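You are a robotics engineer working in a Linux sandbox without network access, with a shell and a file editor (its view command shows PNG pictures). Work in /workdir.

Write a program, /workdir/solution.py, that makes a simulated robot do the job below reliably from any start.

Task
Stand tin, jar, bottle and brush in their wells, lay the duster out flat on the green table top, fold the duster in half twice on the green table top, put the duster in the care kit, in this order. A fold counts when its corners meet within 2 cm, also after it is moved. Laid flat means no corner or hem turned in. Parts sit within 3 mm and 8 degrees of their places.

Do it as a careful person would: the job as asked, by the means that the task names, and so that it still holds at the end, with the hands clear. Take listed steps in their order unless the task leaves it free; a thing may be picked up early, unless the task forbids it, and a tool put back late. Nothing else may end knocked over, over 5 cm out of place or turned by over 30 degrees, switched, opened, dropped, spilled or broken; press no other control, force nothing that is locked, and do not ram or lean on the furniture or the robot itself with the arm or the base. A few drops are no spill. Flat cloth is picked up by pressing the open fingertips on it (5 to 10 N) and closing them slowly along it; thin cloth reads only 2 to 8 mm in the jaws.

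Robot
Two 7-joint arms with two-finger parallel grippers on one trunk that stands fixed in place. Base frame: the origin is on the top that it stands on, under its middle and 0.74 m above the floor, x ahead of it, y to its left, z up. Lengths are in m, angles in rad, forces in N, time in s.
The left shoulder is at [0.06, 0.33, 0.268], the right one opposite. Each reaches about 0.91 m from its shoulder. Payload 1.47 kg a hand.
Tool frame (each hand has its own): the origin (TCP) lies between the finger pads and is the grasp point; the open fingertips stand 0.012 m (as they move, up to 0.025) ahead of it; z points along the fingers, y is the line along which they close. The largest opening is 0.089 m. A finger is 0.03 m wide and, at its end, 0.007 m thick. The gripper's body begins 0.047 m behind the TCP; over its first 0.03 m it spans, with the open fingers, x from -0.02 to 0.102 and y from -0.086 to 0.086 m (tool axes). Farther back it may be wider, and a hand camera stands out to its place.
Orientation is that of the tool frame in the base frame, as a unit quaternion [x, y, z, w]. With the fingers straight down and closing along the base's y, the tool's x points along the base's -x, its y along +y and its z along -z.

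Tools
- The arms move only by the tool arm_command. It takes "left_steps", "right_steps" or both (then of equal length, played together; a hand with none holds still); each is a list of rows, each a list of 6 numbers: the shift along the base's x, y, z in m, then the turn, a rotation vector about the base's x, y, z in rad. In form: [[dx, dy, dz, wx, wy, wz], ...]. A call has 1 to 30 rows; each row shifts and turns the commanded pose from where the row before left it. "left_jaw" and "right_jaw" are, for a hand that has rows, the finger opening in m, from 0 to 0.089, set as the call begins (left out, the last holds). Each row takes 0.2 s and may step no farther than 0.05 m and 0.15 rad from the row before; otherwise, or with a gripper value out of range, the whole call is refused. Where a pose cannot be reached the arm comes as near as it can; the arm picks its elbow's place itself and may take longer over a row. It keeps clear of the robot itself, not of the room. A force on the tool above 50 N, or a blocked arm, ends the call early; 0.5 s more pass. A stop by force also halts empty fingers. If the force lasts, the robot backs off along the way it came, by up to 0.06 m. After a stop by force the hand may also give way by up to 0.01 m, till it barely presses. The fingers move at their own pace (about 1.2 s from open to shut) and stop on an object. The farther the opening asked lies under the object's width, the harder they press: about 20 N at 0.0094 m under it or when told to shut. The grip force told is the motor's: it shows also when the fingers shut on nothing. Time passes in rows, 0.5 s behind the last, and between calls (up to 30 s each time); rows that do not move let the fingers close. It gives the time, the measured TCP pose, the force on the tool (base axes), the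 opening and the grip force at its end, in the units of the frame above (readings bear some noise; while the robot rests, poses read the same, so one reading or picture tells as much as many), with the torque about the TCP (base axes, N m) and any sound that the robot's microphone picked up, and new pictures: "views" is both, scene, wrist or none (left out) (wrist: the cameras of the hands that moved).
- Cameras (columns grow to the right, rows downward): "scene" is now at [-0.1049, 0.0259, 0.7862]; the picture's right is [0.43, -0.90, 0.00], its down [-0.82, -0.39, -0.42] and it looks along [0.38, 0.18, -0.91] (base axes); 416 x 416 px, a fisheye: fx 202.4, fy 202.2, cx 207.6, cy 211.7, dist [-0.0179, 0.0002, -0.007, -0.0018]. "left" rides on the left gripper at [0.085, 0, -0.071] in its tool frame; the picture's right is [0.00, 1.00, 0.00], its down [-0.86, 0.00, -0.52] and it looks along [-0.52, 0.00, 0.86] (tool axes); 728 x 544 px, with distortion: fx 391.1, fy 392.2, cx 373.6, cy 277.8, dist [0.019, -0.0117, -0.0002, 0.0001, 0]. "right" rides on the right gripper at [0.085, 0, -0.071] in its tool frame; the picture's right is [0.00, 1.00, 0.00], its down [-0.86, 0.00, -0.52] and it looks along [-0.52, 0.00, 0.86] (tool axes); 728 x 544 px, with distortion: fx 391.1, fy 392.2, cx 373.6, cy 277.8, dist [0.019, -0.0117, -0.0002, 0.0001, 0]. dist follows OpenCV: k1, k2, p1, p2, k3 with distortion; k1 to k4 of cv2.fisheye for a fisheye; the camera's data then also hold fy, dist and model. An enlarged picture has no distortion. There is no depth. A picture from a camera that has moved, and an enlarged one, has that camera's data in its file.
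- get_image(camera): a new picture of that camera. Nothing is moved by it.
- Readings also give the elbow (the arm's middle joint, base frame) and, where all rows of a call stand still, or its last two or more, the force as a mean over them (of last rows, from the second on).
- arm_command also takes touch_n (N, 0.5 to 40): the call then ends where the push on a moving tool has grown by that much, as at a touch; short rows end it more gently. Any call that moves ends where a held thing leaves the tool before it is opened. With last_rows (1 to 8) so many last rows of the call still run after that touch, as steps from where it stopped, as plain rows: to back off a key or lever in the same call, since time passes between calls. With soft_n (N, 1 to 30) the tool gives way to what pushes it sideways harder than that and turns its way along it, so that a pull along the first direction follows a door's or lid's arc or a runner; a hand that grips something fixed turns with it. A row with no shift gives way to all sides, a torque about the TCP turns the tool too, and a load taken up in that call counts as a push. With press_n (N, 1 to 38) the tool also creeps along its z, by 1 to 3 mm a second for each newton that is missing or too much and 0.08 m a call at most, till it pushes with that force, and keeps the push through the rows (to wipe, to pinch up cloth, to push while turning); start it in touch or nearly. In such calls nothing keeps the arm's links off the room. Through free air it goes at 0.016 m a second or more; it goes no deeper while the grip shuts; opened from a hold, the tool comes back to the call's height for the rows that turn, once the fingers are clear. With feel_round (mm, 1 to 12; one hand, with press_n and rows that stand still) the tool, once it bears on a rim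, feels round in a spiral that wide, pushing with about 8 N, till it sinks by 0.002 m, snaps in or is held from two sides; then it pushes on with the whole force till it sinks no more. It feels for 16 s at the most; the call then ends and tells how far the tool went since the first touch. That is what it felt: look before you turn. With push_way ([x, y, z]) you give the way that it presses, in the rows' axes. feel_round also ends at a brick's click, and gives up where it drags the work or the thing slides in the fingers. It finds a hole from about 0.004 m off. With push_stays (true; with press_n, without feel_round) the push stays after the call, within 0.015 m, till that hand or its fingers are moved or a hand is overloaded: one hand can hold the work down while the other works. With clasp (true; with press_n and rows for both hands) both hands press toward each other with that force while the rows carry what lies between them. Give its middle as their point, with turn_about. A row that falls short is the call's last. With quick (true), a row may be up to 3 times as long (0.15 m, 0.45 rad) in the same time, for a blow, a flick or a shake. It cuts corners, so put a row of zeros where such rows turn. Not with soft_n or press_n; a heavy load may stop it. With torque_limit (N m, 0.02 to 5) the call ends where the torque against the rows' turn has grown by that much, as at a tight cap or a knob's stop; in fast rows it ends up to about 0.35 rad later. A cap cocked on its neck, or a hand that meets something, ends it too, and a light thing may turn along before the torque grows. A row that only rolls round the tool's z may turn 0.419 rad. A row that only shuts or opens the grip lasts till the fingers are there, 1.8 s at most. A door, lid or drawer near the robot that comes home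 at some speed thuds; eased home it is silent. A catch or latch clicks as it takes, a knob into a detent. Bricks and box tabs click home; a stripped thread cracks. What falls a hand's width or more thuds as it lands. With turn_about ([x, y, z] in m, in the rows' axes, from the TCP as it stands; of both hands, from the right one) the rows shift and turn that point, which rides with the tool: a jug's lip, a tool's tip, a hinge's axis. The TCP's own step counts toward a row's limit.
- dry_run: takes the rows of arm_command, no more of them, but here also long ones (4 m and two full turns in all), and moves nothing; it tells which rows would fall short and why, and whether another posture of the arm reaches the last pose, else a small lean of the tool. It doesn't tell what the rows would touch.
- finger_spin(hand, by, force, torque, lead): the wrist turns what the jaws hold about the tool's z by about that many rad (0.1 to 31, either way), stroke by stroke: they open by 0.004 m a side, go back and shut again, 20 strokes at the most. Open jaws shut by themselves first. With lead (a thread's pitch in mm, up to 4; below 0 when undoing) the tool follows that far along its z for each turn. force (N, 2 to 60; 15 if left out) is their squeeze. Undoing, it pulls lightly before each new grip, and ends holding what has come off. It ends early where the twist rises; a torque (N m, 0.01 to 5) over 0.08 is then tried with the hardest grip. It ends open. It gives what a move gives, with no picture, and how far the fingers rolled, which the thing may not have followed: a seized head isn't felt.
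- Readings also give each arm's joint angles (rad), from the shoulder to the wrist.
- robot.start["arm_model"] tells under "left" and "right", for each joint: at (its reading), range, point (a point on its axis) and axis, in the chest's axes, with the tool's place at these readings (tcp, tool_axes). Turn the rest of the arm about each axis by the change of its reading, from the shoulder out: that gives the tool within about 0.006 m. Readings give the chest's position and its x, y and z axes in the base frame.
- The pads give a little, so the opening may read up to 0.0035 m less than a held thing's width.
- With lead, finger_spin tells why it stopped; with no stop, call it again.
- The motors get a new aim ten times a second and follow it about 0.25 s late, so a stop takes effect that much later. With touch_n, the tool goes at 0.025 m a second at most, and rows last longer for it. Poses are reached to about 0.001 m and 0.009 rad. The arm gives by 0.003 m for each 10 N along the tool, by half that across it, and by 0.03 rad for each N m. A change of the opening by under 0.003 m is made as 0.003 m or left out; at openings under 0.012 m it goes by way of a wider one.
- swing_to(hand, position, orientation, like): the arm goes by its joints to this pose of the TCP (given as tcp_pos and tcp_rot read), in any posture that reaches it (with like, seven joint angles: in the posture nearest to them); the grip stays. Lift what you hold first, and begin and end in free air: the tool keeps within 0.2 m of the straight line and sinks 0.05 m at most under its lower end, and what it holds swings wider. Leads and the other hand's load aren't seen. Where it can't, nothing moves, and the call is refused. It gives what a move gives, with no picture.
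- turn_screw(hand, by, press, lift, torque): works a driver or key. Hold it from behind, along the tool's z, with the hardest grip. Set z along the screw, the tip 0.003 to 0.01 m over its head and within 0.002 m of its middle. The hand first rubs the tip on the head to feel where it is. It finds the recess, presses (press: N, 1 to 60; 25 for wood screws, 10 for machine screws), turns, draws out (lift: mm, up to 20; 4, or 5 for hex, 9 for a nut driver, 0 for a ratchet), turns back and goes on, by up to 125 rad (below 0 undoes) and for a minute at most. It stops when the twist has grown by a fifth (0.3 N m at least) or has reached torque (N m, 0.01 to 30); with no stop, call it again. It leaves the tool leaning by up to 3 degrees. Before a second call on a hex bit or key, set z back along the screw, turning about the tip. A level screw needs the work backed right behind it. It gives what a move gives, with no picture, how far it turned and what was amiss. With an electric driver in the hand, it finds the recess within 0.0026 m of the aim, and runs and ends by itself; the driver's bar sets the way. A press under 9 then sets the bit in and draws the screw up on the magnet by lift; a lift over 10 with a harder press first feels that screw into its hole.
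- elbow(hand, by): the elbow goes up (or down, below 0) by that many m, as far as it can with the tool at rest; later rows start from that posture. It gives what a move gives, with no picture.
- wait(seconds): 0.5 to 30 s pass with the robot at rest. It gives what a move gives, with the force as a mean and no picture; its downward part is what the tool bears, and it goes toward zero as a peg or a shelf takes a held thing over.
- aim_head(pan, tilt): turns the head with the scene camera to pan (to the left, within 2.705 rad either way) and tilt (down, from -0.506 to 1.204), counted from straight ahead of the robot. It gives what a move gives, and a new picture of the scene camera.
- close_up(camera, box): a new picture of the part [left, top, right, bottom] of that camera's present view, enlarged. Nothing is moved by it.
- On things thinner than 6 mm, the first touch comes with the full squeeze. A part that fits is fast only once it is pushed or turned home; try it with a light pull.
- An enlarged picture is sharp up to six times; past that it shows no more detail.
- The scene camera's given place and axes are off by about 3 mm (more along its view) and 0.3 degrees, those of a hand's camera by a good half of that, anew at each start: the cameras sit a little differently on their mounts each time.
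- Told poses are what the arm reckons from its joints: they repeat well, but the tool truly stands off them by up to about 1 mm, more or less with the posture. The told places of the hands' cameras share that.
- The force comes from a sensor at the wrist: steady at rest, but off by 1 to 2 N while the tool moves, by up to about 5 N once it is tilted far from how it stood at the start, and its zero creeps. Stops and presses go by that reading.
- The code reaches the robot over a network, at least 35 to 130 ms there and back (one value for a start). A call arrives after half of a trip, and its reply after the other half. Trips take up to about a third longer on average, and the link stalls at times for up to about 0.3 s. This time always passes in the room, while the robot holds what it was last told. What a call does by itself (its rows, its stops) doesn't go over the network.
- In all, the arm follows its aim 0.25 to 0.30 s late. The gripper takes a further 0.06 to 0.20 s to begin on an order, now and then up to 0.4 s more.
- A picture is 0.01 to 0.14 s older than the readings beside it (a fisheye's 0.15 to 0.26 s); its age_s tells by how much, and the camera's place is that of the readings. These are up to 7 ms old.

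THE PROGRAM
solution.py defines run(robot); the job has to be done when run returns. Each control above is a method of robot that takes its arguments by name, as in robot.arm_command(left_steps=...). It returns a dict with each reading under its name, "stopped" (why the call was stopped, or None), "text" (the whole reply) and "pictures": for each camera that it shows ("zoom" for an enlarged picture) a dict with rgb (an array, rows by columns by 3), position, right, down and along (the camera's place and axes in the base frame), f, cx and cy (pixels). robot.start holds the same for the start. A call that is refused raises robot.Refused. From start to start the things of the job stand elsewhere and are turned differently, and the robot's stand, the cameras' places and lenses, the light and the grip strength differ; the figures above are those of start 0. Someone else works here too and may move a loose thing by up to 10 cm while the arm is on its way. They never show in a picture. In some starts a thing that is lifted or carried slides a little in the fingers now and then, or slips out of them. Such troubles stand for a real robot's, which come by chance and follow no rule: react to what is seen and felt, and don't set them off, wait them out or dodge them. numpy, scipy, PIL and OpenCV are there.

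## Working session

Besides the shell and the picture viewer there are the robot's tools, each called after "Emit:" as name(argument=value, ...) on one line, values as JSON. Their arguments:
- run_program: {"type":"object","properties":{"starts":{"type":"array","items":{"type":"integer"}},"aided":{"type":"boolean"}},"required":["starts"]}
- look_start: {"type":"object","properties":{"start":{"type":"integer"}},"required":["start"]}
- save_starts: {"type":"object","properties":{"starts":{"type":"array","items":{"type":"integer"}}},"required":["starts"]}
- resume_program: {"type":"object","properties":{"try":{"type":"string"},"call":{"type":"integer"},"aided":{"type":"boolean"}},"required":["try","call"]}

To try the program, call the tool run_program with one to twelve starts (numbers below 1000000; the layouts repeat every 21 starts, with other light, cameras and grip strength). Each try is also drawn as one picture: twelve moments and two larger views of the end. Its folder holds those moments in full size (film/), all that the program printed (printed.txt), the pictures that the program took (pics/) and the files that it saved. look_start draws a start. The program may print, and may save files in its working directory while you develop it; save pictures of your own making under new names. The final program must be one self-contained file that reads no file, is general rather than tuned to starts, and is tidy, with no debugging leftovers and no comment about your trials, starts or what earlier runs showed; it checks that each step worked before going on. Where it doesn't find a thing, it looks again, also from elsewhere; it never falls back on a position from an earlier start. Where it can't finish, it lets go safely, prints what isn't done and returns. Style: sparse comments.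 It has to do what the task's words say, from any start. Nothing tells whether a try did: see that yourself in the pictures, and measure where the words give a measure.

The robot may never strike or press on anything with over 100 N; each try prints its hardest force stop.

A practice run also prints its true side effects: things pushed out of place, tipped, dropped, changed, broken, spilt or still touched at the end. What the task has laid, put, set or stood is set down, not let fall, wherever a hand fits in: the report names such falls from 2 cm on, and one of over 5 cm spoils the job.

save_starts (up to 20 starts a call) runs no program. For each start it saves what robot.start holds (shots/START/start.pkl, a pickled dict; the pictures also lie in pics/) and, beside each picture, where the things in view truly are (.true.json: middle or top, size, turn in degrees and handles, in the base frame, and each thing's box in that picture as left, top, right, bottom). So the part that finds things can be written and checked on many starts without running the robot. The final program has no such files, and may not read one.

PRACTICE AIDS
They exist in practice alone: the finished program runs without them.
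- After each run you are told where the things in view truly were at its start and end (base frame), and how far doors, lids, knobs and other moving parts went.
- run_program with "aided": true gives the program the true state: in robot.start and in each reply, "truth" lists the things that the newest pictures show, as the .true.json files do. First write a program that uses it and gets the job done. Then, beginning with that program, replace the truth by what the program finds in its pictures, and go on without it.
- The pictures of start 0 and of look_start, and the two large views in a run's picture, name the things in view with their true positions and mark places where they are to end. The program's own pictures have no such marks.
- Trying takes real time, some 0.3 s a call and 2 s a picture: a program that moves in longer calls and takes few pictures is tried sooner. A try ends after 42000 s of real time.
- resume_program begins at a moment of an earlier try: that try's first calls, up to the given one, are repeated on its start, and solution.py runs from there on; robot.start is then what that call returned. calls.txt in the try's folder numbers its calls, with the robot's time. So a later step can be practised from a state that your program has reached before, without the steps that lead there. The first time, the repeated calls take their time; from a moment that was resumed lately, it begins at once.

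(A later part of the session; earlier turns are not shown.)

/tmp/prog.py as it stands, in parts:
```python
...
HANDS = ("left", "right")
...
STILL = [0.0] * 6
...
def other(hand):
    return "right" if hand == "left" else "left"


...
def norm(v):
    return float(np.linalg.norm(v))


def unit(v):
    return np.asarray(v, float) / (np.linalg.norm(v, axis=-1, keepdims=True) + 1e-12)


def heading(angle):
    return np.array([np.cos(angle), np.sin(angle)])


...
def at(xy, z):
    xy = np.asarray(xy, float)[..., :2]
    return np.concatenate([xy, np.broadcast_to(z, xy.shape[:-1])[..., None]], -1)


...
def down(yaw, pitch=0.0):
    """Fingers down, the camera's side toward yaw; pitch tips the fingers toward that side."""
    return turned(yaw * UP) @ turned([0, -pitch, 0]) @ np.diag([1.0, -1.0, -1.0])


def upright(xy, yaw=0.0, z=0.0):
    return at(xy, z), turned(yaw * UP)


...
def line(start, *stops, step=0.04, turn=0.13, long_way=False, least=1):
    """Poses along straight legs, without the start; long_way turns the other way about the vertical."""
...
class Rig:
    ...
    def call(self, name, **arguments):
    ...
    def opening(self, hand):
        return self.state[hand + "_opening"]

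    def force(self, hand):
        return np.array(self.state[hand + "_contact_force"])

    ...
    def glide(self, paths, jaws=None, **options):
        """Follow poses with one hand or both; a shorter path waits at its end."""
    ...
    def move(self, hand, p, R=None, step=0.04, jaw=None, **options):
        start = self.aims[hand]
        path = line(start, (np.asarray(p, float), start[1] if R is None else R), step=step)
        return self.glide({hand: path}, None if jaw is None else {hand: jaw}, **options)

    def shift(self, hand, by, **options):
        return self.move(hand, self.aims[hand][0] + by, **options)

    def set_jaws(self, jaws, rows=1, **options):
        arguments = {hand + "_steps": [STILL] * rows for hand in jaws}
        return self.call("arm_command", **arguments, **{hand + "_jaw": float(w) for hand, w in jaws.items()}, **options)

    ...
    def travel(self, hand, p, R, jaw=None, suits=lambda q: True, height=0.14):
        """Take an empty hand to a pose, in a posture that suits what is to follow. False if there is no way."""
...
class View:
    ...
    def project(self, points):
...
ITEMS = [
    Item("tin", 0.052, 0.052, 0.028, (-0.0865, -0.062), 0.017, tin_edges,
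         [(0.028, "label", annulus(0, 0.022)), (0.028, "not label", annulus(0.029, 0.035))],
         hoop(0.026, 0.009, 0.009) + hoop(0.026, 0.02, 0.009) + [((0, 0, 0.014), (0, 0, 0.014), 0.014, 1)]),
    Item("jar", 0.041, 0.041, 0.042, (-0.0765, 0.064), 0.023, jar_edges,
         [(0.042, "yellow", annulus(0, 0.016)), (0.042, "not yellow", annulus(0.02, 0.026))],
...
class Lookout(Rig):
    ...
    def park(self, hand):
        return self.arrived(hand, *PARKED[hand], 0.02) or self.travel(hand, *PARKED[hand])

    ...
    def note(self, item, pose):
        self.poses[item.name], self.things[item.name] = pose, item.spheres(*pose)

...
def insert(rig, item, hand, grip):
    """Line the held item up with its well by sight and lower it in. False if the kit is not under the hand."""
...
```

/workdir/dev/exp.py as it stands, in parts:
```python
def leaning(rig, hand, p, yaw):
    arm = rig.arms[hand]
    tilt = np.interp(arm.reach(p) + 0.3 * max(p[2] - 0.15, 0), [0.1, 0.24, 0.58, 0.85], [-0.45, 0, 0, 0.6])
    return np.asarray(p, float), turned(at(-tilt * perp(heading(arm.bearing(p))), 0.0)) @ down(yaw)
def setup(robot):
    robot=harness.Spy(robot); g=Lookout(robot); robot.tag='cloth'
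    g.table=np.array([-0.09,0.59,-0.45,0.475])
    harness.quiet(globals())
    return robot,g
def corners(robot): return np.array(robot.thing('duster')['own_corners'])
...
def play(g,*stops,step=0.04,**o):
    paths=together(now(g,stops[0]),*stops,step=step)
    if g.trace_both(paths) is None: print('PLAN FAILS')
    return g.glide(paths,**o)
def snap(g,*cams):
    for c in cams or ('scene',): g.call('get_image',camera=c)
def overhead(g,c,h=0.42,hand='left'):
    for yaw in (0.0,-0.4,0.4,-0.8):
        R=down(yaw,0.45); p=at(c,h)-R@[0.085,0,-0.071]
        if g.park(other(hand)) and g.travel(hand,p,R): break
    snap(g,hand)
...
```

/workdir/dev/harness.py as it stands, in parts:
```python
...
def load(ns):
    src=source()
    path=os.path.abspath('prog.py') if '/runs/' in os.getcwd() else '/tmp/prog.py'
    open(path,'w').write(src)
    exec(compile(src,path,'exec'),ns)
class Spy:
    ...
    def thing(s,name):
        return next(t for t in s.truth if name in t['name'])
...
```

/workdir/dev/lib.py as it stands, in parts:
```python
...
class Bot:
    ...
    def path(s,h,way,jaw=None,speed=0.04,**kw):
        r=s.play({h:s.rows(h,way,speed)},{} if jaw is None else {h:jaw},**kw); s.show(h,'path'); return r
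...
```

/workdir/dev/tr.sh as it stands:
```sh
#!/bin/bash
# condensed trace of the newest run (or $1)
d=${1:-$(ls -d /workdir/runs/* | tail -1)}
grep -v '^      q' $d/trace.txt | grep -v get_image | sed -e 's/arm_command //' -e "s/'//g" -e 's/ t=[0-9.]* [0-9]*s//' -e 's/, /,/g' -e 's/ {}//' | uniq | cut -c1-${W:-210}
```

View /workdir/viz/m.png

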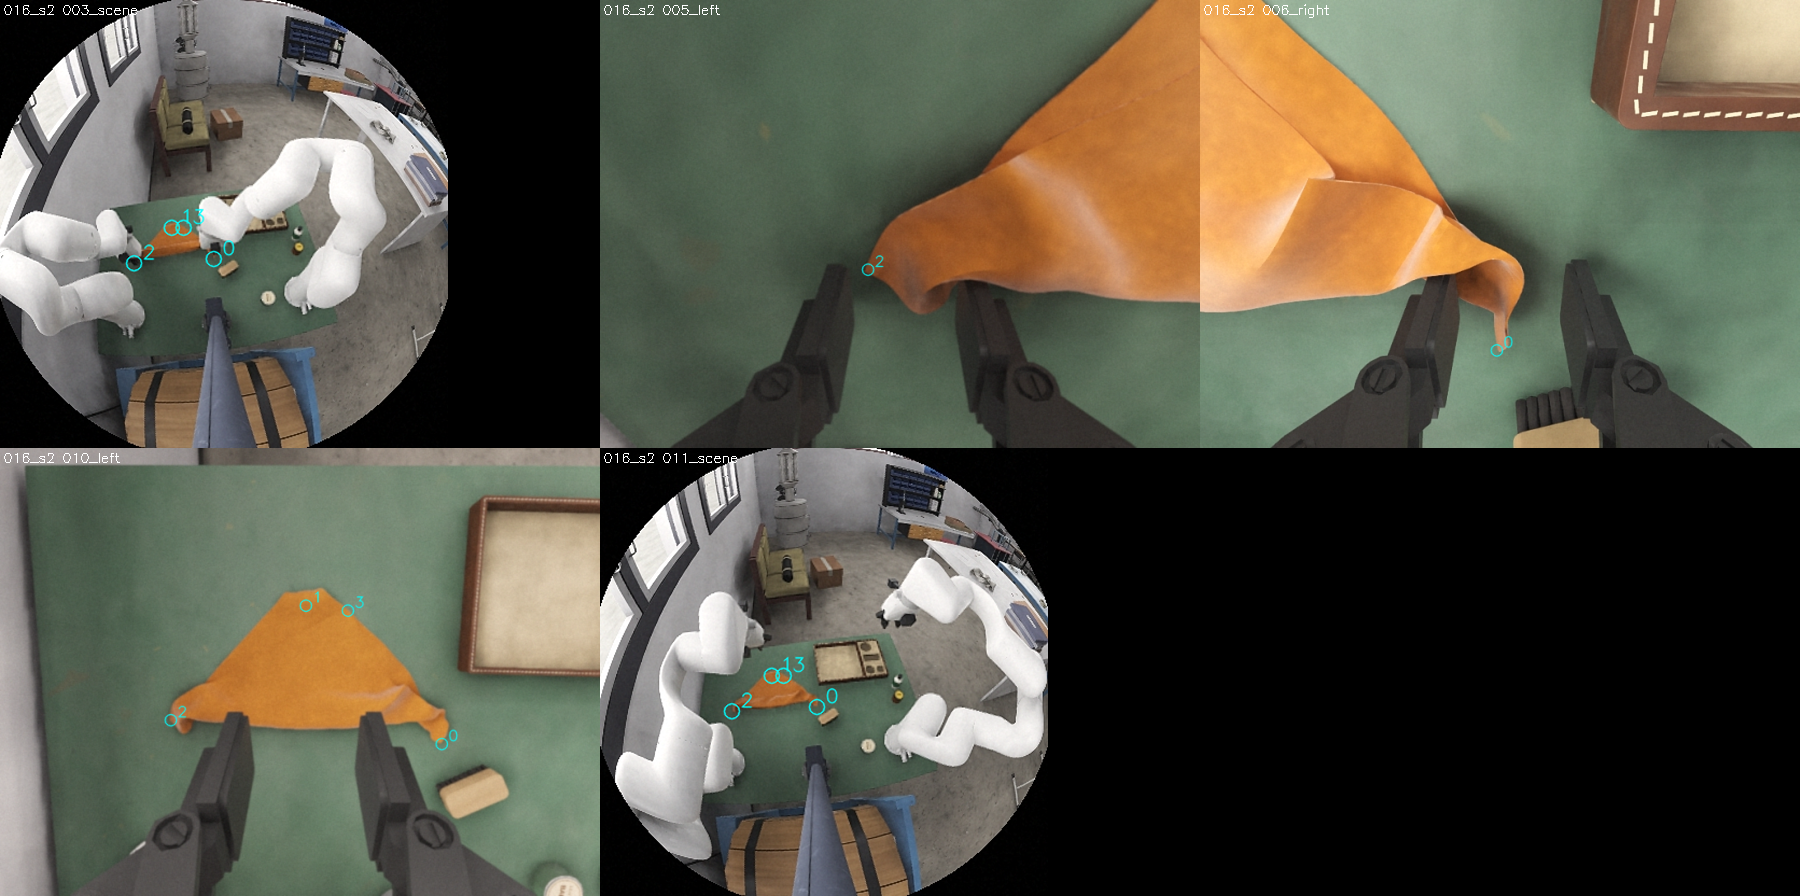

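```bash
cd /workdir && cat > solution.py <<'E'
import sys; sys.path.insert(0,'/workdir/dev')
import harness; harness.load(globals()); exec(open('/workdir/dev/exp.py').read())
def run(robot):
    robot,g=setup(robot)
    g.call('close_up',camera='left',box=[200,130,560,400])
    g.travel('left',[0.39,0.12,0.08],down(0.0),0.02)
    g.move('left',[0.39,0.12,0.04]); g.move('left',[0.39,0.12,0.015],step=0.002,touch_n=1.0)
    g.call('arm_command',left_steps=[STILL]*3,press_n=1.5)
    snap(g,'left')
    g.call('arm_command',left_steps=[[-0.005,0,0,0,0,0]]*8,press_n=1.5)
    snap(g,'left')
    g.shift('left',[0,0,0.08])
    overhead(g,[0.36,0.14],0.34)
    xy=[0.33,0.2]
    g.travel('left',at(xy,0.08),down(0.0),0.03)
    g.move('left',at(xy,0.04)); g.move('left',at(xy,0.015),step=0.002,touch_n=1.0)
    g.call('arm_command',left_steps=[STILL]*3,press_n=1.5)
    g.set_jaws({'left':0},6,press_n=1.5)
    g.shift('left',[0,0,0.1],step=0.02)
    snap(g,'left')
    g.travel('right',[0.4,-0.05,0.15],down(1.2,0.9)); snap(g,'right')
E
```

```text
(no output)
```

Emit:
resume_program(try="016_start2", call=35, aided=true)

```text
start 2: the program ran to its end; ended at 76 s after 20 calls; force stops 0; side effects: care cloth is still touched; picture: runs/017_start2/film.png
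truly, at the start (base frame, m): care kit middle [0.446, -0.211, 0.015], turned 89.0 degrees; horsehair brush middle [0.196, -0.072, 0.018], turned -155.0 degrees; balm tin middle [0.058, -0.196, 0.014], turned 173.0 degrees; wax jar middle [0.232, -0.367, 0.021], turned 79.0 degrees; lotion bottle middle [0.296, -0.381, 0.042], turned 95.0 degrees; duster middle [0.375, 0.19, 0.02], its own corners [[0.407, 0.06, 0.001], [0.388, 0.19, 0.001], [0.276, 0.295, 0.001], [0.43, 0.174, 0.021]], 20% lying open; green table top top [0.25, 0.012, 0.0], turned 0.0 degrees; care kit top [0.447, -0.161, 0.005], turned 89.0 degrees
truly, at the end (base frame, m): care kit middle [0.446, -0.211, 0.015], turned 89.0 degrees; horsehair brush middle [0.196, -0.072, 0.018], turned -155.0 degrees; balm tin middle [0.058, -0.196, 0.014], turned 173.0 degrees; wax jar middle [0.232, -0.367, 0.021], turned 79.0 degrees; lotion bottle middle [0.296, -0.381, 0.042], turned 95.0 degrees; duster middle [0.309, 0.141, 0.023], its own corners [[0.231, -0.029, 0.019], [0.396, 0.149, 0.001], [0.358, 0.3, 0.001], [0.373, 0.171, 0.001]], 40% lying open; green table top top [0.25, 0.012, 0.0], turned 0.0 degrees; care kit top [0.447, -0.161, 0.005], turned 89.0 degrees
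```

```bash
cd /workdir && dev/tr.sh | tail -32; d=$(ls -d runs/* | tail -1); python dev/cshow.py 3 600 $d/rec/*.png; tail -3 runs/016_start2/calls.txt
```

```text
[1 t=None 1s] close_up {camera: left}
      cloth [[0.255,-0.035,0.01],[0.432,0.142,0.001],[0.283,0.32,0.001],[0.426,0.088,0.002]] open 0.46 top 0.03
[2] {left_jaw: 0.02} L n=7 p=[0.3895,0.1195,0.0797] F=[-0.2,-0.1,0.1] o=0.02/0.0
[3] L n=1 p=[0.39,0.12,0.0397] F=[-0.2,0.3,0.1] o=0.02/0.0
[4] {touch_n: 1.0} L n=13 p=[0.3901,0.1196,0.0271] F=[-0.4,0.7,0.7] o=0.02/0.1
      > stopped in row 8 (left hand): touch
[5] {press_n: 1.5} L n=3 p=[0.3902,0.1195,0.0269] F=[-0.7,0.6,2.6] o=0.02/0.3
      cloth [[0.255,-0.035,0.009],[0.432,0.142,0.001],[0.283,0.32,0.001],[0.426,0.087,0.004]] open 0.46 top 0.03
[7] {press_n: 1.5} L n=8 p=[0.3505,0.1203,0.0274] F=[0.1,0.1,1.1] o=0.02/0.0
      cloth [[0.224,-0.034,0.011],[0.394,0.142,0.001],[0.245,0.318,0.001],[0.387,0.089,0.003]] open 0.44 top 0.03
[9] L n=2 p=[0.3495,0.1202,0.1073] F=[0.2,0.2,0.0] o=0.02/0.0
[10] L n=5 p=[0.314,0.1401,0.2392] F=[-0.2,-0.5,0.2] o=0.02/0.0
      cloth [[0.224,-0.034,0.011],[0.394,0.142,0.001],[0.245,0.318,0.001],[0.389,0.088,0.003]] open 0.44 top 0.03
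[12] {left_jaw: 0.03} L n=6 p=[0.3302,0.2002,0.0793] F=[-0.6,-0.1,-0.1] o=0.03/0.0
[13] L n=1 p=[0.33,0.2003,0.0399] F=[-0.2,0.1,0.0] o=0.03/0.0
[14] {touch_n: 1.0} L n=13 p=[0.3298,0.1999,0.027] F=[0.4,0.2,1.2] o=0.03/0.2
      > stopped in row 9 (left hand): touch
[15] {press_n: 1.5} L n=3 p=[0.3297,0.2,0.027] F=[0.2,0.0,1.1] o=0.03/0.1
[16] {left_jaw: 0.0,press_n: 1.5} L n=6 p=[0.3296,0.2,0.0267] F=[-0.1,0.4,1.2] o=0.0008/23.7
[17] L n=5 p=[0.3292,0.2004,0.1263] F=[0.2,0.3,-0.1] o=0.0008/23.8
      cloth [[0.231,-0.029,0.019],[0.396,0.149,0.001],[0.358,0.3,0.001],[0.373,0.171,0.001]] open 0.4 top 0.103
[19] R n=11 p=[0.4007,-0.0503,0.1495] F=[0.0,0.0,0.2] o=0.04/0.2
      cloth [[0.231,-0.029,0.019],[0.396,0.149,0.001],[0.358,0.3,0.001],[0.373,0.171,0.001]] open 0.4 top 0.103
33 50.9 s arm_command
34 50.9 s get_image
35 51.0 s get_image
```

View /workdir/viz/m.png

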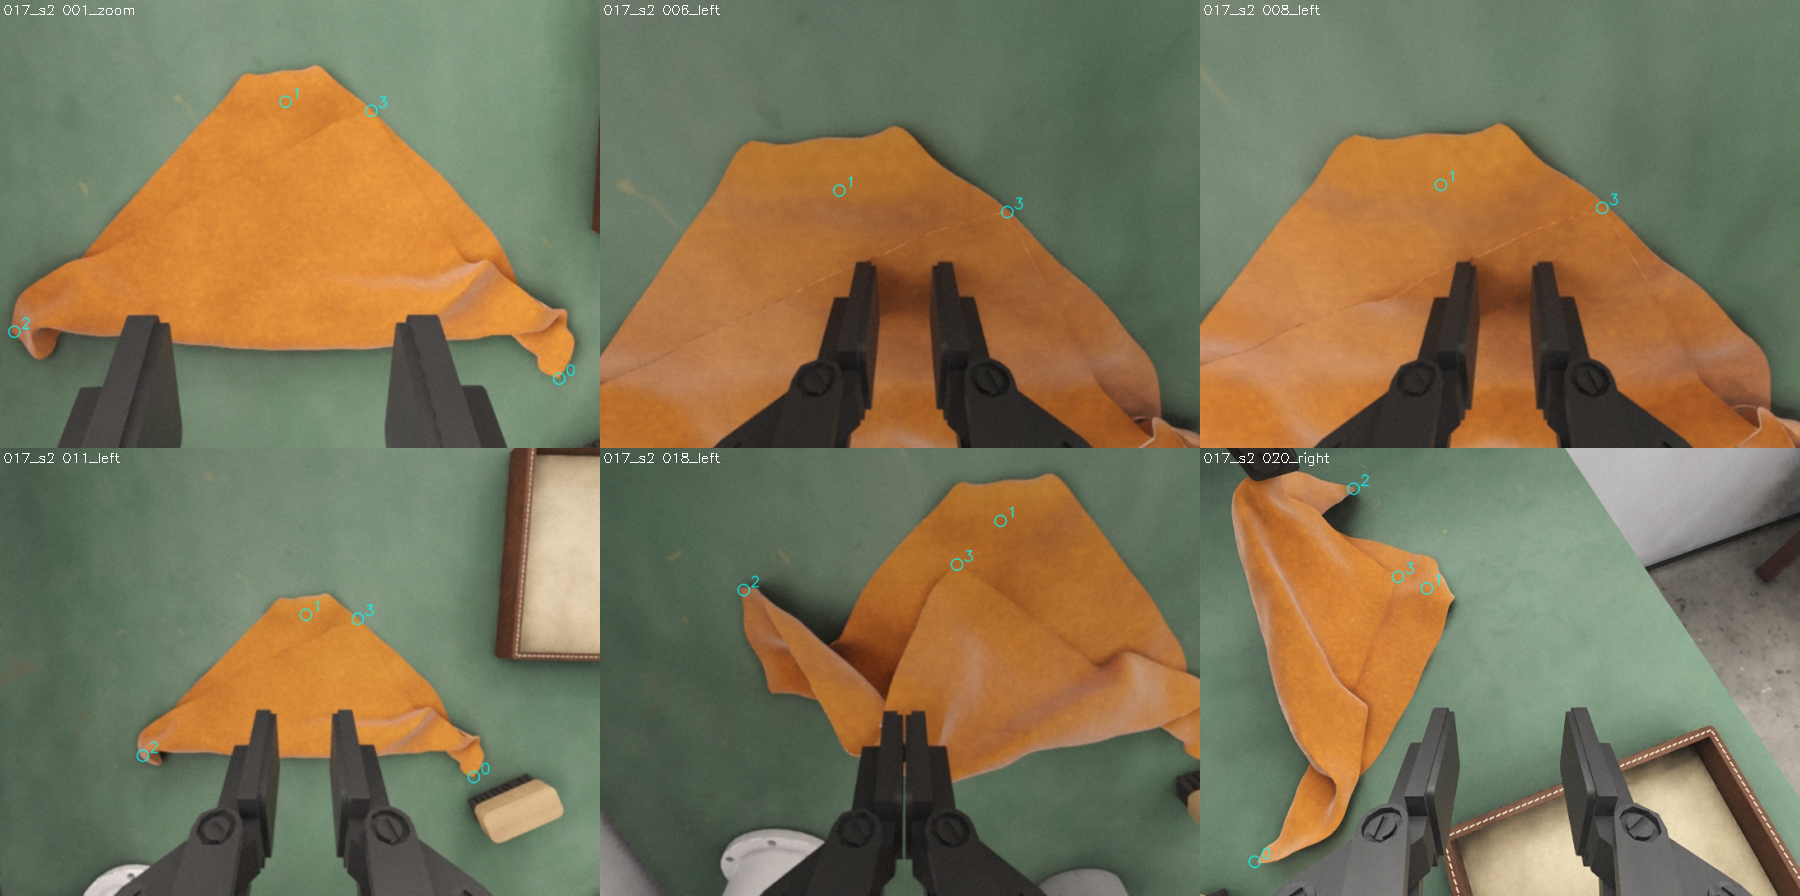

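```bash
cd /workdir && cat > solution.py <<'E'
import sys; sys.path.insert(0,'/workdir/dev')
import harness; harness.load(globals()); exec(open('/workdir/dev/exp.py').read())
def zoom(g,robot,cam,pt,half=90):
    u=View(g.call('get_image',camera=cam)['pictures'][cam]).project(pt); u=np.clip(u,[half,half*0.75],[728-half,544-half*0.75])
    g.call('close_up',camera=cam,box=[int(u[0]-half),int(u[1]-half*0.75),int(u[0]+half),int(u[1]+half*0.75)])
def run(robot):
    robot,g=setup(robot)
    g.move('left',[0.36,0.22,0.42],step=0.02)
    g.travel('right',[0.3,-0.1,0.12],down(1.4,1.3)); snap(g,'right')
    zoom(g,robot,'right',corners(robot)[1])
    g.call('arm_command',left_steps=[[0,0,0.07,0,0,0],[0,0,-0.1,0,0,0],[0,0,0.1,0,0,0],[0,0,-0.07,0,0,0],STILL],quick=True)
    g.call('wait',seconds=1.0)
    zoom(g,robot,'right',corners(robot)[1])
E
```

```text
(no output)
```

Emit:
resume_program(try="017_start2", call=55, aided=true)

```text
start 2: the program ran to its end; ended at 94 s after 14 calls; force stops 0; side effects: care cloth is still touched; picture: runs/018_start2/film.png
truly, at the start (base frame, m): care kit middle [0.446, -0.211, 0.015], turned 89.0 degrees; horsehair brush middle [0.196, -0.072, 0.018], turned -155.0 degrees; balm tin middle [0.058, -0.196, 0.014], turned 173.0 degrees; wax jar middle [0.232, -0.367, 0.021], turned 79.0 degrees; lotion bottle middle [0.296, -0.381, 0.042], turned 95.0 degrees; duster middle [0.375, 0.19, 0.02], its own corners [[0.407, 0.06, 0.001], [0.388, 0.19, 0.001], [0.276, 0.295, 0.001], [0.43, 0.174, 0.021]], 20% lying open; green table top top [0.25, 0.012, 0.0], turned 0.0 degrees; care kit top [0.447, -0.161, 0.005], turned 89.0 degrees
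truly, at the end (base frame, m): care kit middle [0.446, -0.211, 0.015], turned 89.0 degrees; horsehair brush middle [0.196, -0.072, 0.018], turned -155.0 degrees; balm tin middle [0.058, -0.196, 0.014], turned 173.0 degrees; wax jar middle [0.232, -0.367, 0.021], turned 79.0 degrees; duster middle [0.343, 0.221, 0.245], its own corners [[0.345, 0.181, 0.108], [0.386, 0.259, 0.111], [0.381, 0.187, 0.247], [0.358, 0.159, 0.281]], 14% lying open; green table top top [0.25, 0.012, 0.0], turned 0.0 degrees; care kit top [0.447, -0.161, 0.005], turned 89.0 degrees
```

```bash
cd /workdir && dev/tr.sh | tail -32; d=$(ls -d runs/* | tail -1); python dev/cshow.py 3 600 runs/015_start2/rec/024_left.png $(ls $d/rec/*.png | tail -4)
```

```text
[1] L n=15 p=[0.3603,0.2202,0.4208] F=[0.0,0.2,-0.4] o=0.0008/24.0
[2] R n=5 p=[0.2982,-0.099,0.1382] F=[0.2,-0.3,0.1] o=0.04/0.2
      > the right forearm leant on something,up to 29 N | stopped in row 5 (right hand): the arm was blocked (forearm on something outside); the commanded pose is now the measured one
[3] R n=1 p=[0.2994,-0.0995,0.1687] F=[0.2,-0.1,0.7] o=0.04/0.0
      > the right forearm leant on something,up to 15 N
   REFUSED swing_to it found no way there; nothing moved
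[4] R n=2 p=[0.3008,-0.1003,0.2381] F=[0.5,-0.5,0.4] o=0.04/0.1
[5] swing_to R n=0 p=[0.3001,-0.0999,0.2395] F=[0.5,-0.4,0.3] o=0.04/0.2
[6] R n=3 p=[0.3008,-0.1008,0.1201] F=[0.3,-0.2,0.3] o=0.04/0.1
      cloth [[0.345,0.179,0.109],[0.384,0.262,0.115],[0.382,0.19,0.248],[0.359,0.161,0.279]] open 0.14 top 0.397
      cloth [[0.345,0.18,0.109],[0.384,0.263,0.115],[0.382,0.191,0.248],[0.359,0.161,0.279]] open 0.14 top 0.397
[9 t=None 34s] close_up {camera: right}
      cloth [[0.345,0.18,0.109],[0.384,0.263,0.115],[0.382,0.19,0.248],[0.359,0.161,0.279]] open 0.14 top 0.397
[10] {quick: True} L n=5 p=[0.36,0.2199,0.4208] F=[0.1,0.6,-0.1] o=0.0008/23.8
[11] wait {seconds: 1.0}
      cloth [[0.345,0.18,0.108],[0.387,0.259,0.111],[0.38,0.187,0.247],[0.357,0.16,0.281]] open 0.14 top 0.397
[13 t=None 42s] close_up {camera: right}
      cloth [[0.345,0.181,0.108],[0.386,0.259,0.111],[0.381,0.187,0.247],[0.358,0.16,0.281]] open 0.14 top 0.397
```

View /workdir/viz/m.png

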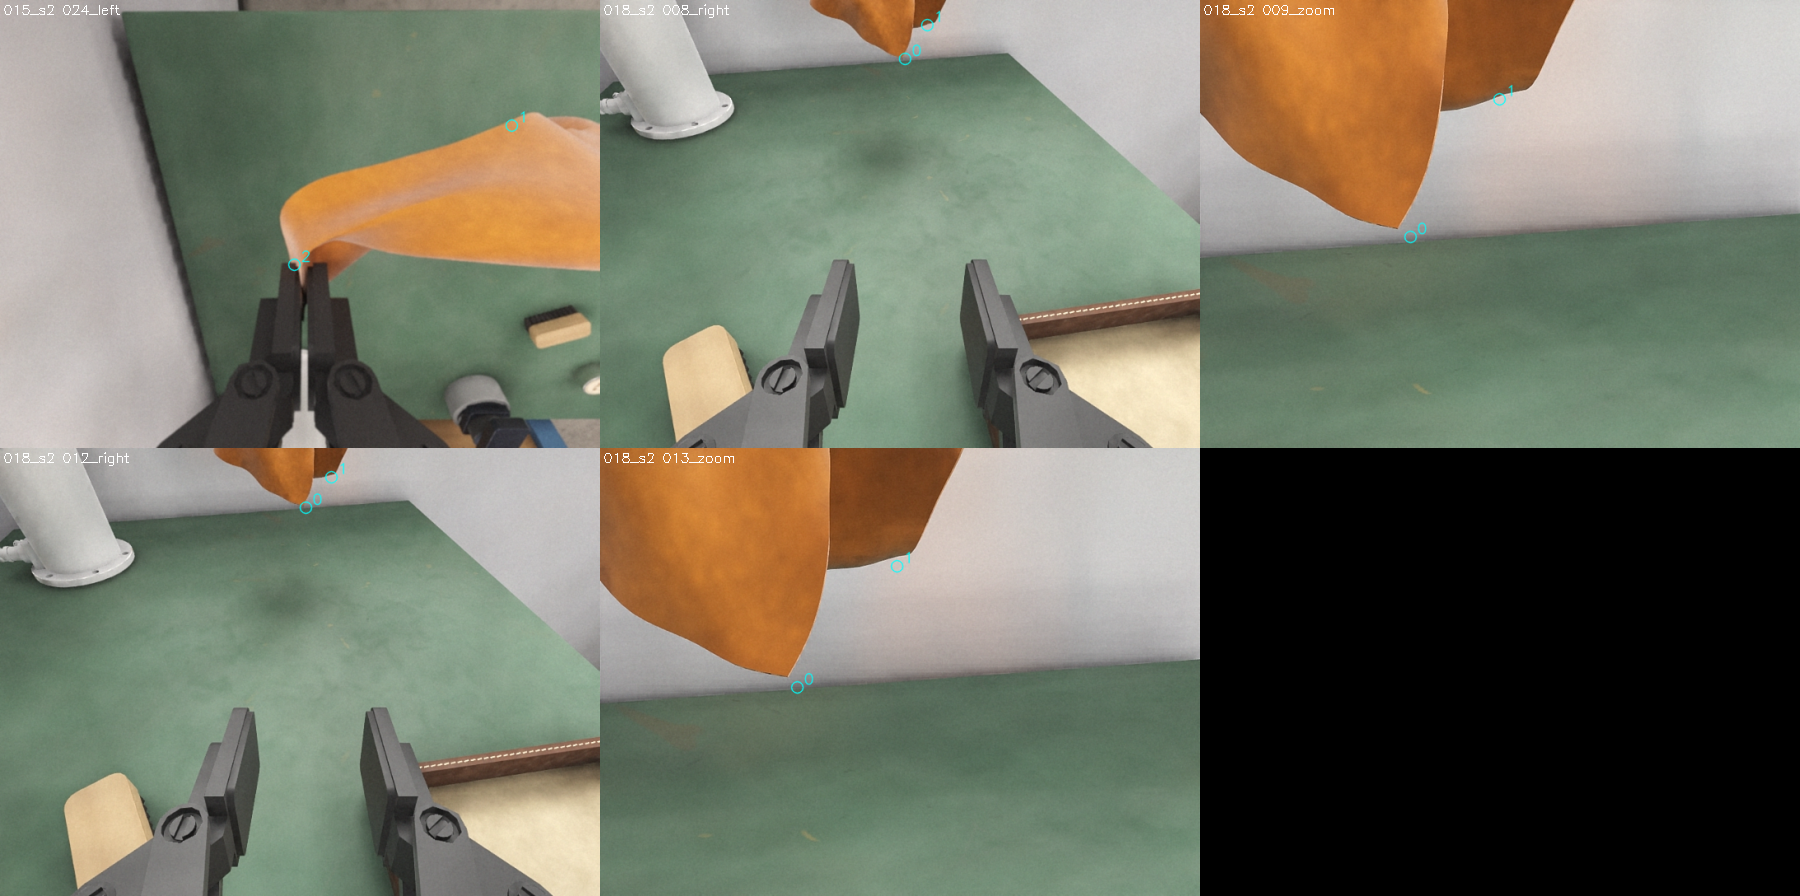

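```bash
cd /workdir && cat >> dev/exp.py <<'E'
def pinch(g,spots,jaw=0.03,press=7):
    for h,(xy,yaw) in spots.items():
        ok=g.travel(h,at(xy,0.1),down(yaw),jaw)
        if not ok: print('TRAVEL FAILS',h)
    play(g,{h:(at(xy,0.04),down(yaw)) for h,(xy,yaw) in spots.items()})
    for h,(xy,yaw) in spots.items():
        g.move(h,at(xy,0.01),step=0.003,touch_n=1.2)
    g.call('arm_command',**{h+'_steps':[STILL]*3 for h in spots},press_n=press)
    g.set_jaws({h:0 for h in spots},6,press_n=press)
def stretch(g,limit=1.2):
    u=unit(at(g.aims['left'][0]-g.aims['right'][0],0.0)); f0=(g.force('right')-g.force('left'))@u/2
    for i in range(30):
        play(g,{'left':(g.aims['left'][0]+0.005*u,g.aims['left'][1]),'right':(g.aims['right'][0]-0.005*u,g.aims['right'][1])})
        if (g.force('right')-g.force('left'))@u/2-f0>limit: break
    return norm(g.aims['left'][0]-g.aims['right'][0])
def things_from_truth(g,robot):
    for it in ITEMS:
        try: t=robot.thing(it.name); g.note(it,upright(t['centre'][:2],np.radians(t['yaw'])+np.pi/2,t['foot_top_z'][0]))
        except StopIteration: pass
E
cat > solution.py <<'E'
import sys; sys.path.insert(0,'/workdir/dev')
import harness; harness.load(globals()); exec(open('/workdir/dev/exp.py').read())
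def run(robot):
    robot,g=setup(robot)
    g.move('left',[0.22,0.17,0.42]); g.call('wait',seconds=1.0)
    g.move('left',[0.2,0.17,0.33],step=0.02)
    g.glide({'left':line(g.aims['left'],([0.5,0.17,0.05]*np.ones(3),g.aims['left'][1]),([0.56,0.17,0.035]*np.ones(3),g.aims['left'][1]),step=0.045)})
    g.set_jaws({'left':0.05}); g.shift('left',[0,0,0.1])
    overhead(g,[0.4,0.14])
E
sed -i 's/^def run(robot):\n//' solution.py
```

```text
(no output)
```

Emit:
resume_program(try="018_start2", call=56, aided=true)

```text
start 2: the program ran to its end; ended at 98 s after 11 calls; force stops 0; side effects: none; picture: runs/019_start2/film.png
truly, at the start (base frame, m): care kit middle [0.446, -0.211, 0.015], turned 89.0 degrees; horsehair brush middle [0.196, -0.072, 0.018], turned -155.0 degrees; balm tin middle [0.058, -0.196, 0.014], turned 173.0 degrees; wax jar middle [0.232, -0.367, 0.021], turned 79.0 degrees; lotion bottle middle [0.296, -0.381, 0.042], turned 95.0 degrees; duster middle [0.375, 0.19, 0.02], its own corners [[0.407, 0.06, 0.001], [0.388, 0.19, 0.001], [0.276, 0.295, 0.001], [0.43, 0.174, 0.021]], 20% lying open; green table top top [0.25, 0.012, 0.0], turned 0.0 degrees; care kit top [0.447, -0.161, 0.005], turned 89.0 degrees
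truly, at the end (base frame, m): care kit middle [0.446, -0.211, 0.015], turned 89.0 degrees; horsehair brush middle [0.196, -0.072, 0.018], turned -155.0 degrees; balm tin middle [0.058, -0.196, 0.014], turned 173.0 degrees; wax jar middle [0.232, -0.367, 0.021], turned 79.0 degrees; lotion bottle middle [0.296, -0.381, 0.042], turned 95.0 degrees; duster middle [0.407, 0.177, 0.007], its own corners [[0.257, 0.135, 0.002], [0.298, 0.207, 0.001], [0.437, 0.149, 0.006], [0.47, 0.077, 0.001]], 44% lying open; green table top top [0.25, 0.012, 0.0], turned 0.0 degrees; care kit top [0.447, -0.161, 0.005], turned 89.0 degrees
```

```bash
cd /workdir && dev/tr.sh | tail -12; d=$(ls -d runs/* | tail -1); python dev/cshow.py 1 728 $d/rec/*.png; tail -1 $d/calls.txt
```

```text
[1] L n=4 p=[0.2192,0.1693,0.4191] F=[-0.1,0.5,-0.3] o=0.0008/23.7
[2] wait {seconds: 1.0}
[3] L n=5 p=[0.1999,0.17,0.3299] F=[-0.3,0.4,0.2] o=0.0008/23.9
[4] L n=12 p=[0.5597,0.1694,0.0348] F=[-0.5,0.4,0.0] o=0.0008/23.4
[5] {left_jaw: 0.05} L n=1 p=[0.5596,0.1695,0.0349] F=[-0.1,0.5,-0.1] o=0.0496/0.0
[6] L n=3 p=[0.5596,0.1696,0.1346] F=[0.3,-0.3,-0.8] o=0.0496/0.1
[7] R n=11 p=[0.3597,-0.2997,0.33] F=[0.0,0.3,0.0] o=0.04/0.1
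[8] L n=1 p=[0.5599,0.1696,0.1701] F=[0.1,0.1,0.0] o=0.0496/0.0
[9] swing_to L n=0 p=[0.3542,0.1399,0.3188] F=[-0.1,-0.2,-0.1] o=0.0496/0.0
[10] L n=1 p=[0.3543,0.14,0.3202] F=[-0.1,-0.2,-0.2] o=0.0496/0.2
      cloth [[0.257,0.135,0.002],[0.298,0.207,0.001],[0.437,0.149,0.006],[0.47,0.077,0.001]] open 0.44 top 0.032
67 97.8 s get_image
```

View /workdir/viz/m.png

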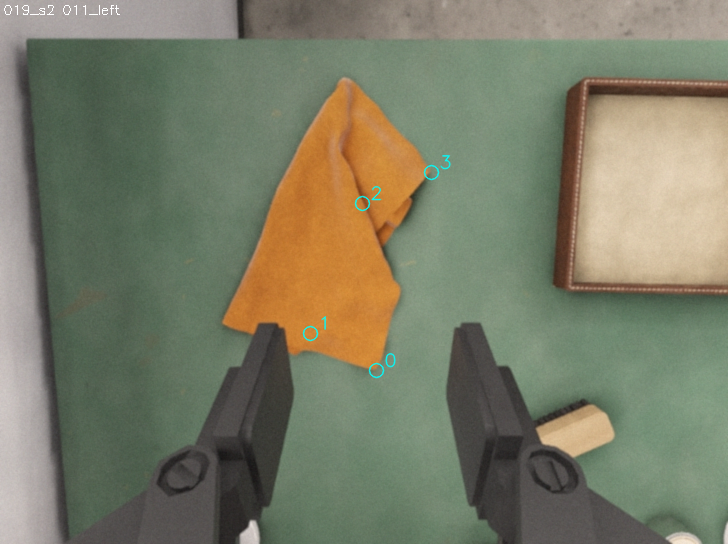

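```bash
cd /workdir && cat >> dev/exp.py <<'E'
def overhead(g,c,h=0.40,hand='left'):
    for yaw in (0.0,-0.4,0.4,-0.8):
        R=down(yaw,0.3); p=at(c,h)-R@[0.085,0,-0.071]-at(0.04*heading(yaw),0)
        if g.park(other(hand)) and g.travel(hand,p,R,0.089): break
    snap(g,hand)
def zoomat(g,cam,pt,half=120):
    u=View(g.state['pictures'][cam]).project(at(pt,0.0)); u=np.clip(u,[half,half*0.75],[728-half,544-half*0.75])
    keep=g.state['pictures']
    g.call('close_up',camera=cam,box=[int(u[0]-half),int(u[1]-half*0.75),int(u[0]+half),int(u[1]+half*0.75)]); g.state['pictures']=keep
E
cat > solution.py <<'E'
import sys; sys.path.insert(0,'/workdir/dev')
import harness; harness.load(globals()); exec(open('/workdir/dev/exp.py').read())
D=np.radians
def run(robot):
    robot,g=setup(robot); things_from_truth(g,robot); C=corners(robot)
    spots={'left':(C[0,:2]+0.03*heading(D(40)),D(130)-np.pi*0),'right':(C[3,:2]+0.032*heading(D(90)),D(90))}
    spots['left']=(spots['left'][0],D(-50))
    g.park('left')
    pinch(g,spots,0.03,3); snap(g,'left','right')
    yl,yr=D(-50-85),D(45)
    def both(x,z,d): return {'left':leaning(g,'left',[x,0.15+d/2,z],yl),'right':leaning(g,'right',[x,0.15-d/2,z],yr)}
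    play(g,{h:leaning(g,h,at(xy,0.15),yaw) for h,(xy,yaw) in spots.items()},both(0.5,0.34,0.19))
    d=stretch(g); print('span',d); d-=0.012
    play(g,both(0.575,0.32,d)); g.call('wait',seconds=1.0); snap(g,'scene')
    play(g,both(0.33,0.07,d),both(0.27,0.035,d),step=0.049)
    play(g,both(0.27,0.028,d))
    snap(g,'left','right')
    g.set_jaws({h:0.04 for h in HANDS})
    snap(g,'left','right')
    play(g,both(0.27,0.14,d))
    overhead(g,[0.38,0.15])
E
```

```text
(no output)
```

Emit:
resume_program(try="019_start2", call=67, aided=true)

```text
start 2: the program ran to its end; ended at 168 s after 56 calls; force stops 0; side effects: none; picture: runs/020_start2/film.png
truly, at the start (base frame, m): care kit middle [0.446, -0.211, 0.015], turned 89.0 degrees; horsehair brush middle [0.196, -0.072, 0.018], turned -155.0 degrees; balm tin middle [0.058, -0.196, 0.014], turned 173.0 degrees; wax jar middle [0.232, -0.367, 0.021], turned 79.0 degrees; lotion bottle middle [0.296, -0.381, 0.042], turned 95.0 degrees; duster middle [0.375, 0.19, 0.02], its own corners [[0.407, 0.06, 0.001], [0.388, 0.19, 0.001], [0.276, 0.295, 0.001], [0.43, 0.174, 0.021]], 20% lying open; green table top top [0.25, 0.012, 0.0], turned 0.0 degrees; care kit top [0.447, -0.161, 0.005], turned 89.0 degrees
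truly, at the end (base frame, m): care kit middle [0.446, -0.211, 0.015], turned 89.0 degrees; horsehair brush middle [0.196, -0.072, 0.018], turned -155.0 degrees; balm tin middle [0.058, -0.196, 0.014], turned 173.0 degrees; wax jar middle [0.232, -0.367, 0.021], turned 79.0 degrees; lotion bottle middle [0.296, -0.381, 0.042], turned 95.0 degrees; duster middle [0.427, -0.041, 0.022], its own corners [[0.495, -0.073, 0.024], [0.499, -0.019, 0.018], [0.514, -0.12, 0.006], [0.333, -0.103, 0.004]], 34% lying open; green table top top [0.25, 0.012, 0.0], turned 0.0 degrees; care kit top [0.447, -0.161, 0.005], turned 89.0 degrees
```

```bash
cd /workdir && W=170 dev/tr.sh | grep -v 'L n=1 .*R n=1' | tail -32; d=$(ls -d runs/* | tail -1); python dev/cshow.py 4 480 $d/rec/*.png; tail -1 $d/calls.txt
```

```text
[6] {touch_n: 1.2} L n=10 p=[0.2803,0.1537,0.0267] F=[-0.2,0.5,1.1] o=0.0296/0.0
      > stopped in row 7 (left hand): touch
[7] {touch_n: 1.2} R n=11 p=[0.4701,0.109,0.0262] F=[0.1,0.0,1.4] o=0.03/0.0
      > stopped in row 7 (right hand): touch
[8] {press_n: 3} L n=3 p=[0.2809,0.1531,0.026] F=[-2.0,1.7,10.0] o=0.0296/0.3 R n=3 p=[0.4702,0.1085,0.0259] F=[0.2,0.3,2.8] o=0.03/0.3
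[9] {left_jaw: 0.0,right_jaw: 0.0,press_n: 3} L n=6 p=[0.2803,0.1537,0.0258] F=[-0.3,1.3,6.1] o=0.0008/0.4 R n=6 p=[0.47,0.1089,0.025] F=[-0.2,-0.4,2.8] o=0.0016/23.6
      cloth [[0.265,0.136,0.001],[0.286,0.197,0.001],[0.429,0.142,0.001],[0.493,0.079,0.008]] open 0.41 top 0.033
[12] L n=16 p=[0.4995,0.2449,0.3393] F=[0.1,0.2,-0.2] o=0.0008/0.0 R n=16 p=[0.4987,0.0559,0.3385] F=[0.3,-0.5,0.1] o=0.0008/23.5
## PLAN FAILS
## PLAN FAILS
## PLAN FAILS
## PLAN FAILS
## PLAN FAILS
## PLAN FAILS
## PLAN FAILS
## PLAN FAILS
## PLAN FAILS
## PLAN FAILS
## PLAN FAILS
## span 0.4904985280722545
[43] L n=2 p=[0.5742,0.3884,0.3216] F=[-0.1,0.2,-0.2] o=0.0008/0.1 R n=2 p=[0.5738,-0.0892,0.3203] F=[0.4,-0.5,0.0] o=0.0008/24.2
[44] wait {seconds: 1.0}
      cloth [[0.6,-0.091,0.057],[0.571,-0.022,0.018],[0.583,-0.107,0.06],[0.581,-0.113,0.26]] open 0.17 top 0.301
## PLAN FAILS
[46] L n=10 p=[0.2714,0.3892,0.035] F=[-0.2,0.3,-0.1] o=0.0008/0.1 R n=10 p=[0.2706,-0.0888,0.035] F=[0.5,0.1,0.3] o=0.0008/23.3
## PLAN FAILS
      cloth [[0.495,-0.073,0.024],[0.499,-0.019,0.018],[0.514,-0.119,0.006],[0.319,-0.102,0.007]] open 0.34 top 0.046
      cloth [[0.495,-0.073,0.024],[0.499,-0.019,0.018],[0.514,-0.12,0.006],[0.336,-0.101,0.002]] open 0.33 top 0.046
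[53] L n=3 p=[0.2696,0.3893,0.1401] F=[-0.1,0.2,-0.2] o=0.0396/0.0 R n=3 p=[0.2698,-0.0897,0.1399] F=[0.4,-0.1,-0.3] o=0.0396/0.0
[54] R n=8 p=[0.3597,-0.3002,0.3304] F=[-0.1,0.2,0.2] o=0.0396/0.0
[55] {left_jaw: 0.089} L n=19 p=[0.2795,0.1497,0.3068] F=[-0.4,-0.1,-0.1] o=0.0888/0.0
      cloth [[0.495,-0.073,0.024],[0.499,-0.019,0.018],[0.514,-0.12,0.006],[0.333,-0.103,0.004]] open 0.34 top 0.046
123 167.9 s get_image
```

View /workdir/viz/m.png

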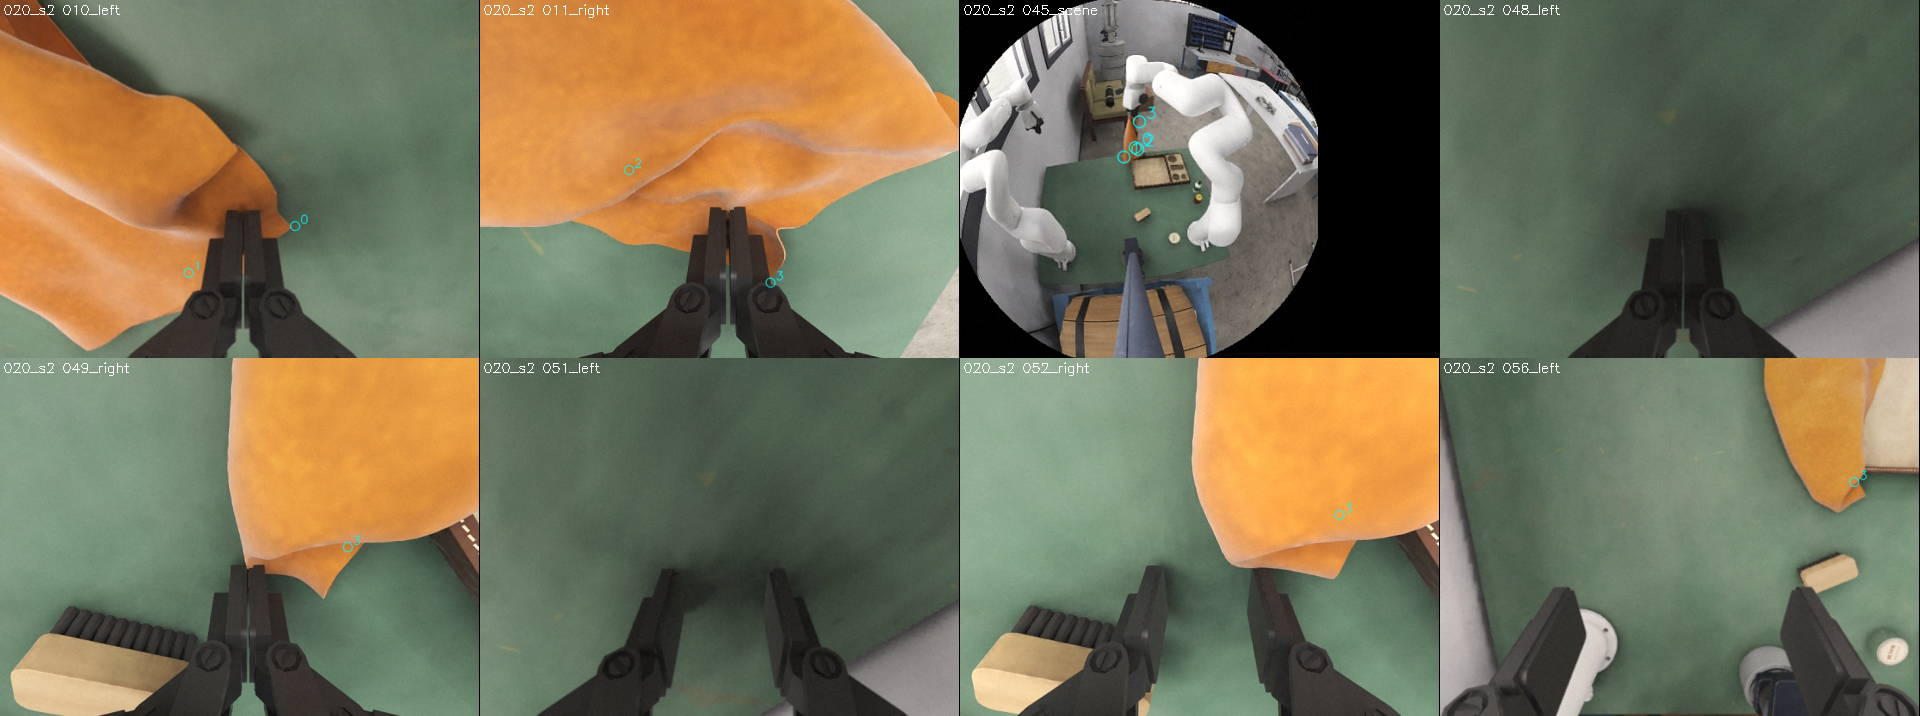

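```bash
cd /workdir && cat >> dev/exp.py <<'E'
def pinch1(g,h,xy,yaw,jaw=0.045,press=6,pitch=0.0):
    R=down(yaw,pitch); off=-at(R[:2,2]*0.025,0)
    ok=g.travel(h,at(xy,0.08)+off,R,jaw)
    if not ok: print('TRAVEL FAILS',h)
    g.move(h,at(xy,0.036)+off)
    g.move(h,at(xy,0.01)+off,step=0.003,touch_n=1.2)
    g.call('arm_command',**{h+'_steps':[STILL]*3},press_n=press)
    g.set_jaws({h:0},6,press_n=press)
    g.shift(h,[0,0,0.012])
    return g.state[h+'_finger_force']>10 and g.opening(h)>0.0004
def stretch(g,limit=1.2,most=0.37):
    u=unit(at(g.aims['left'][0]-g.aims['right'][0],0.0)); f0=(g.force('right')-g.force('left'))@u/2
    while norm(g.aims['left'][0]-g.aims['right'][0])<most:
        play(g,{'left':(g.aims['left'][0]+0.005*u,g.aims['left'][1]),'right':(g.aims['right'][0]-0.005*u,g.aims['right'][1])})
        if (g.force('right')-g.force('left'))@u/2-f0>limit: break
    return norm(g.aims['left'][0]-g.aims['right'][0])
E
python - <<'E'
s=open('solution.py').read()
s=s.replace("pinch(g,spots,0.03,3); snap(g,'left','right')","spots['left']=(C[0,:2]+0.036*heading(D(40)),D(-50))\n    for h in HANDS:\n        if not pinch1(g,h,*spots[h]): snap(g,h); return\n    snap(g,'left','right')")
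s=s.replace("stretch(g)","stretch(g,most=0.28)")
open('solution.py','w').write(s)
E
```

```text
(no output)
```

Emit:
resume_program(try="019_start2", call=67, aided=true)

```text
start 2: the program ran to its end; ended at 114 s after 9 calls; force stops 0; side effects: care cloth is still touched; picture: runs/021_start2/film.png
truly, at the start (base frame, m): care kit middle [0.446, -0.211, 0.015], turned 89.0 degrees; horsehair brush middle [0.196, -0.072, 0.018], turned -155.0 degrees; balm tin middle [0.058, -0.196, 0.014], turned 173.0 degrees; wax jar middle [0.232, -0.367, 0.021], turned 79.0 degrees; lotion bottle middle [0.296, -0.381, 0.042], turned 95.0 degrees; duster middle [0.375, 0.19, 0.02], its own corners [[0.407, 0.06, 0.001], [0.388, 0.19, 0.001], [0.276, 0.295, 0.001], [0.43, 0.174, 0.021]], 20% lying open; green table top top [0.25, 0.012, 0.0], turned 0.0 degrees; care kit top [0.447, -0.161, 0.005], turned 89.0 degrees
truly, at the end (base frame, m): care kit middle [0.446, -0.211, 0.015], turned 89.0 degrees; horsehair brush middle [0.196, -0.072, 0.018], turned -155.0 degrees; balm tin middle [0.058, -0.196, 0.014], turned 173.0 degrees; wax jar middle [0.232, -0.367, 0.021], turned 79.0 degrees; lotion bottle middle [0.296, -0.381, 0.042], turned 95.0 degrees; duster middle [0.394, 0.17, 0.007], its own corners [[0.254, 0.154, 0.009], [0.283, 0.195, 0.001], [0.423, 0.133, 0.001], [0.467, 0.074, 0.001]], 43% lying open; green table top top [0.25, 0.012, 0.0], turned 0.0 degrees; care kit top [0.447, -0.161, 0.005], turned 89.0 degrees
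```

```bash
cd /workdir && W=170 dev/tr.sh | grep -v 'stopped in' | tail -32; d=$(ls -d runs/* | tail -1); python dev/cshow.py 4 480 $d/rec/*.png; tail -1 $d/calls.txt
```

```text
[1] swing_to L n=0 p=[0.3605,0.2402,0.3304] F=[0.4,-0.2,-0.2] o=0.0496/0.0
[2] L n=1 p=[0.3594,0.24,0.33] F=[-0.2,-0.6,0.4] o=0.0496/0.0
[3] {left_jaw: 0.045} L n=10 p=[0.2834,0.158,0.0798] F=[-0.2,0.4,-0.3] o=0.0444/0.0
[4] L n=2 p=[0.2846,0.1583,0.0356] F=[0.4,-0.1,0.1] o=0.0444/0.0
[5] {touch_n: 1.2} L n=9 p=[0.284,0.1583,0.0257] F=[0.0,0.0,1.3] o=0.0444/0.1
[6] {press_n: 6} L n=3 p=[0.2845,0.158,0.025] F=[-0.9,1.0,5.9] o=0.0448/0.8
[7] {left_jaw: 0.0,press_n: 6} L n=6 p=[0.2849,0.1575,0.0263] F=[0.4,0.4,3.7] o=0.002/4.8
[8] L n=1 p=[0.284,0.1584,0.0363] F=[-0.1,0.2,-0.5] o=0.002/5.3
      cloth [[0.254,0.154,0.009],[0.283,0.195,0.001],[0.423,0.133,0.001],[0.467,0.074,0.001]] open 0.43 top 0.032
76 113.9 s get_image
```

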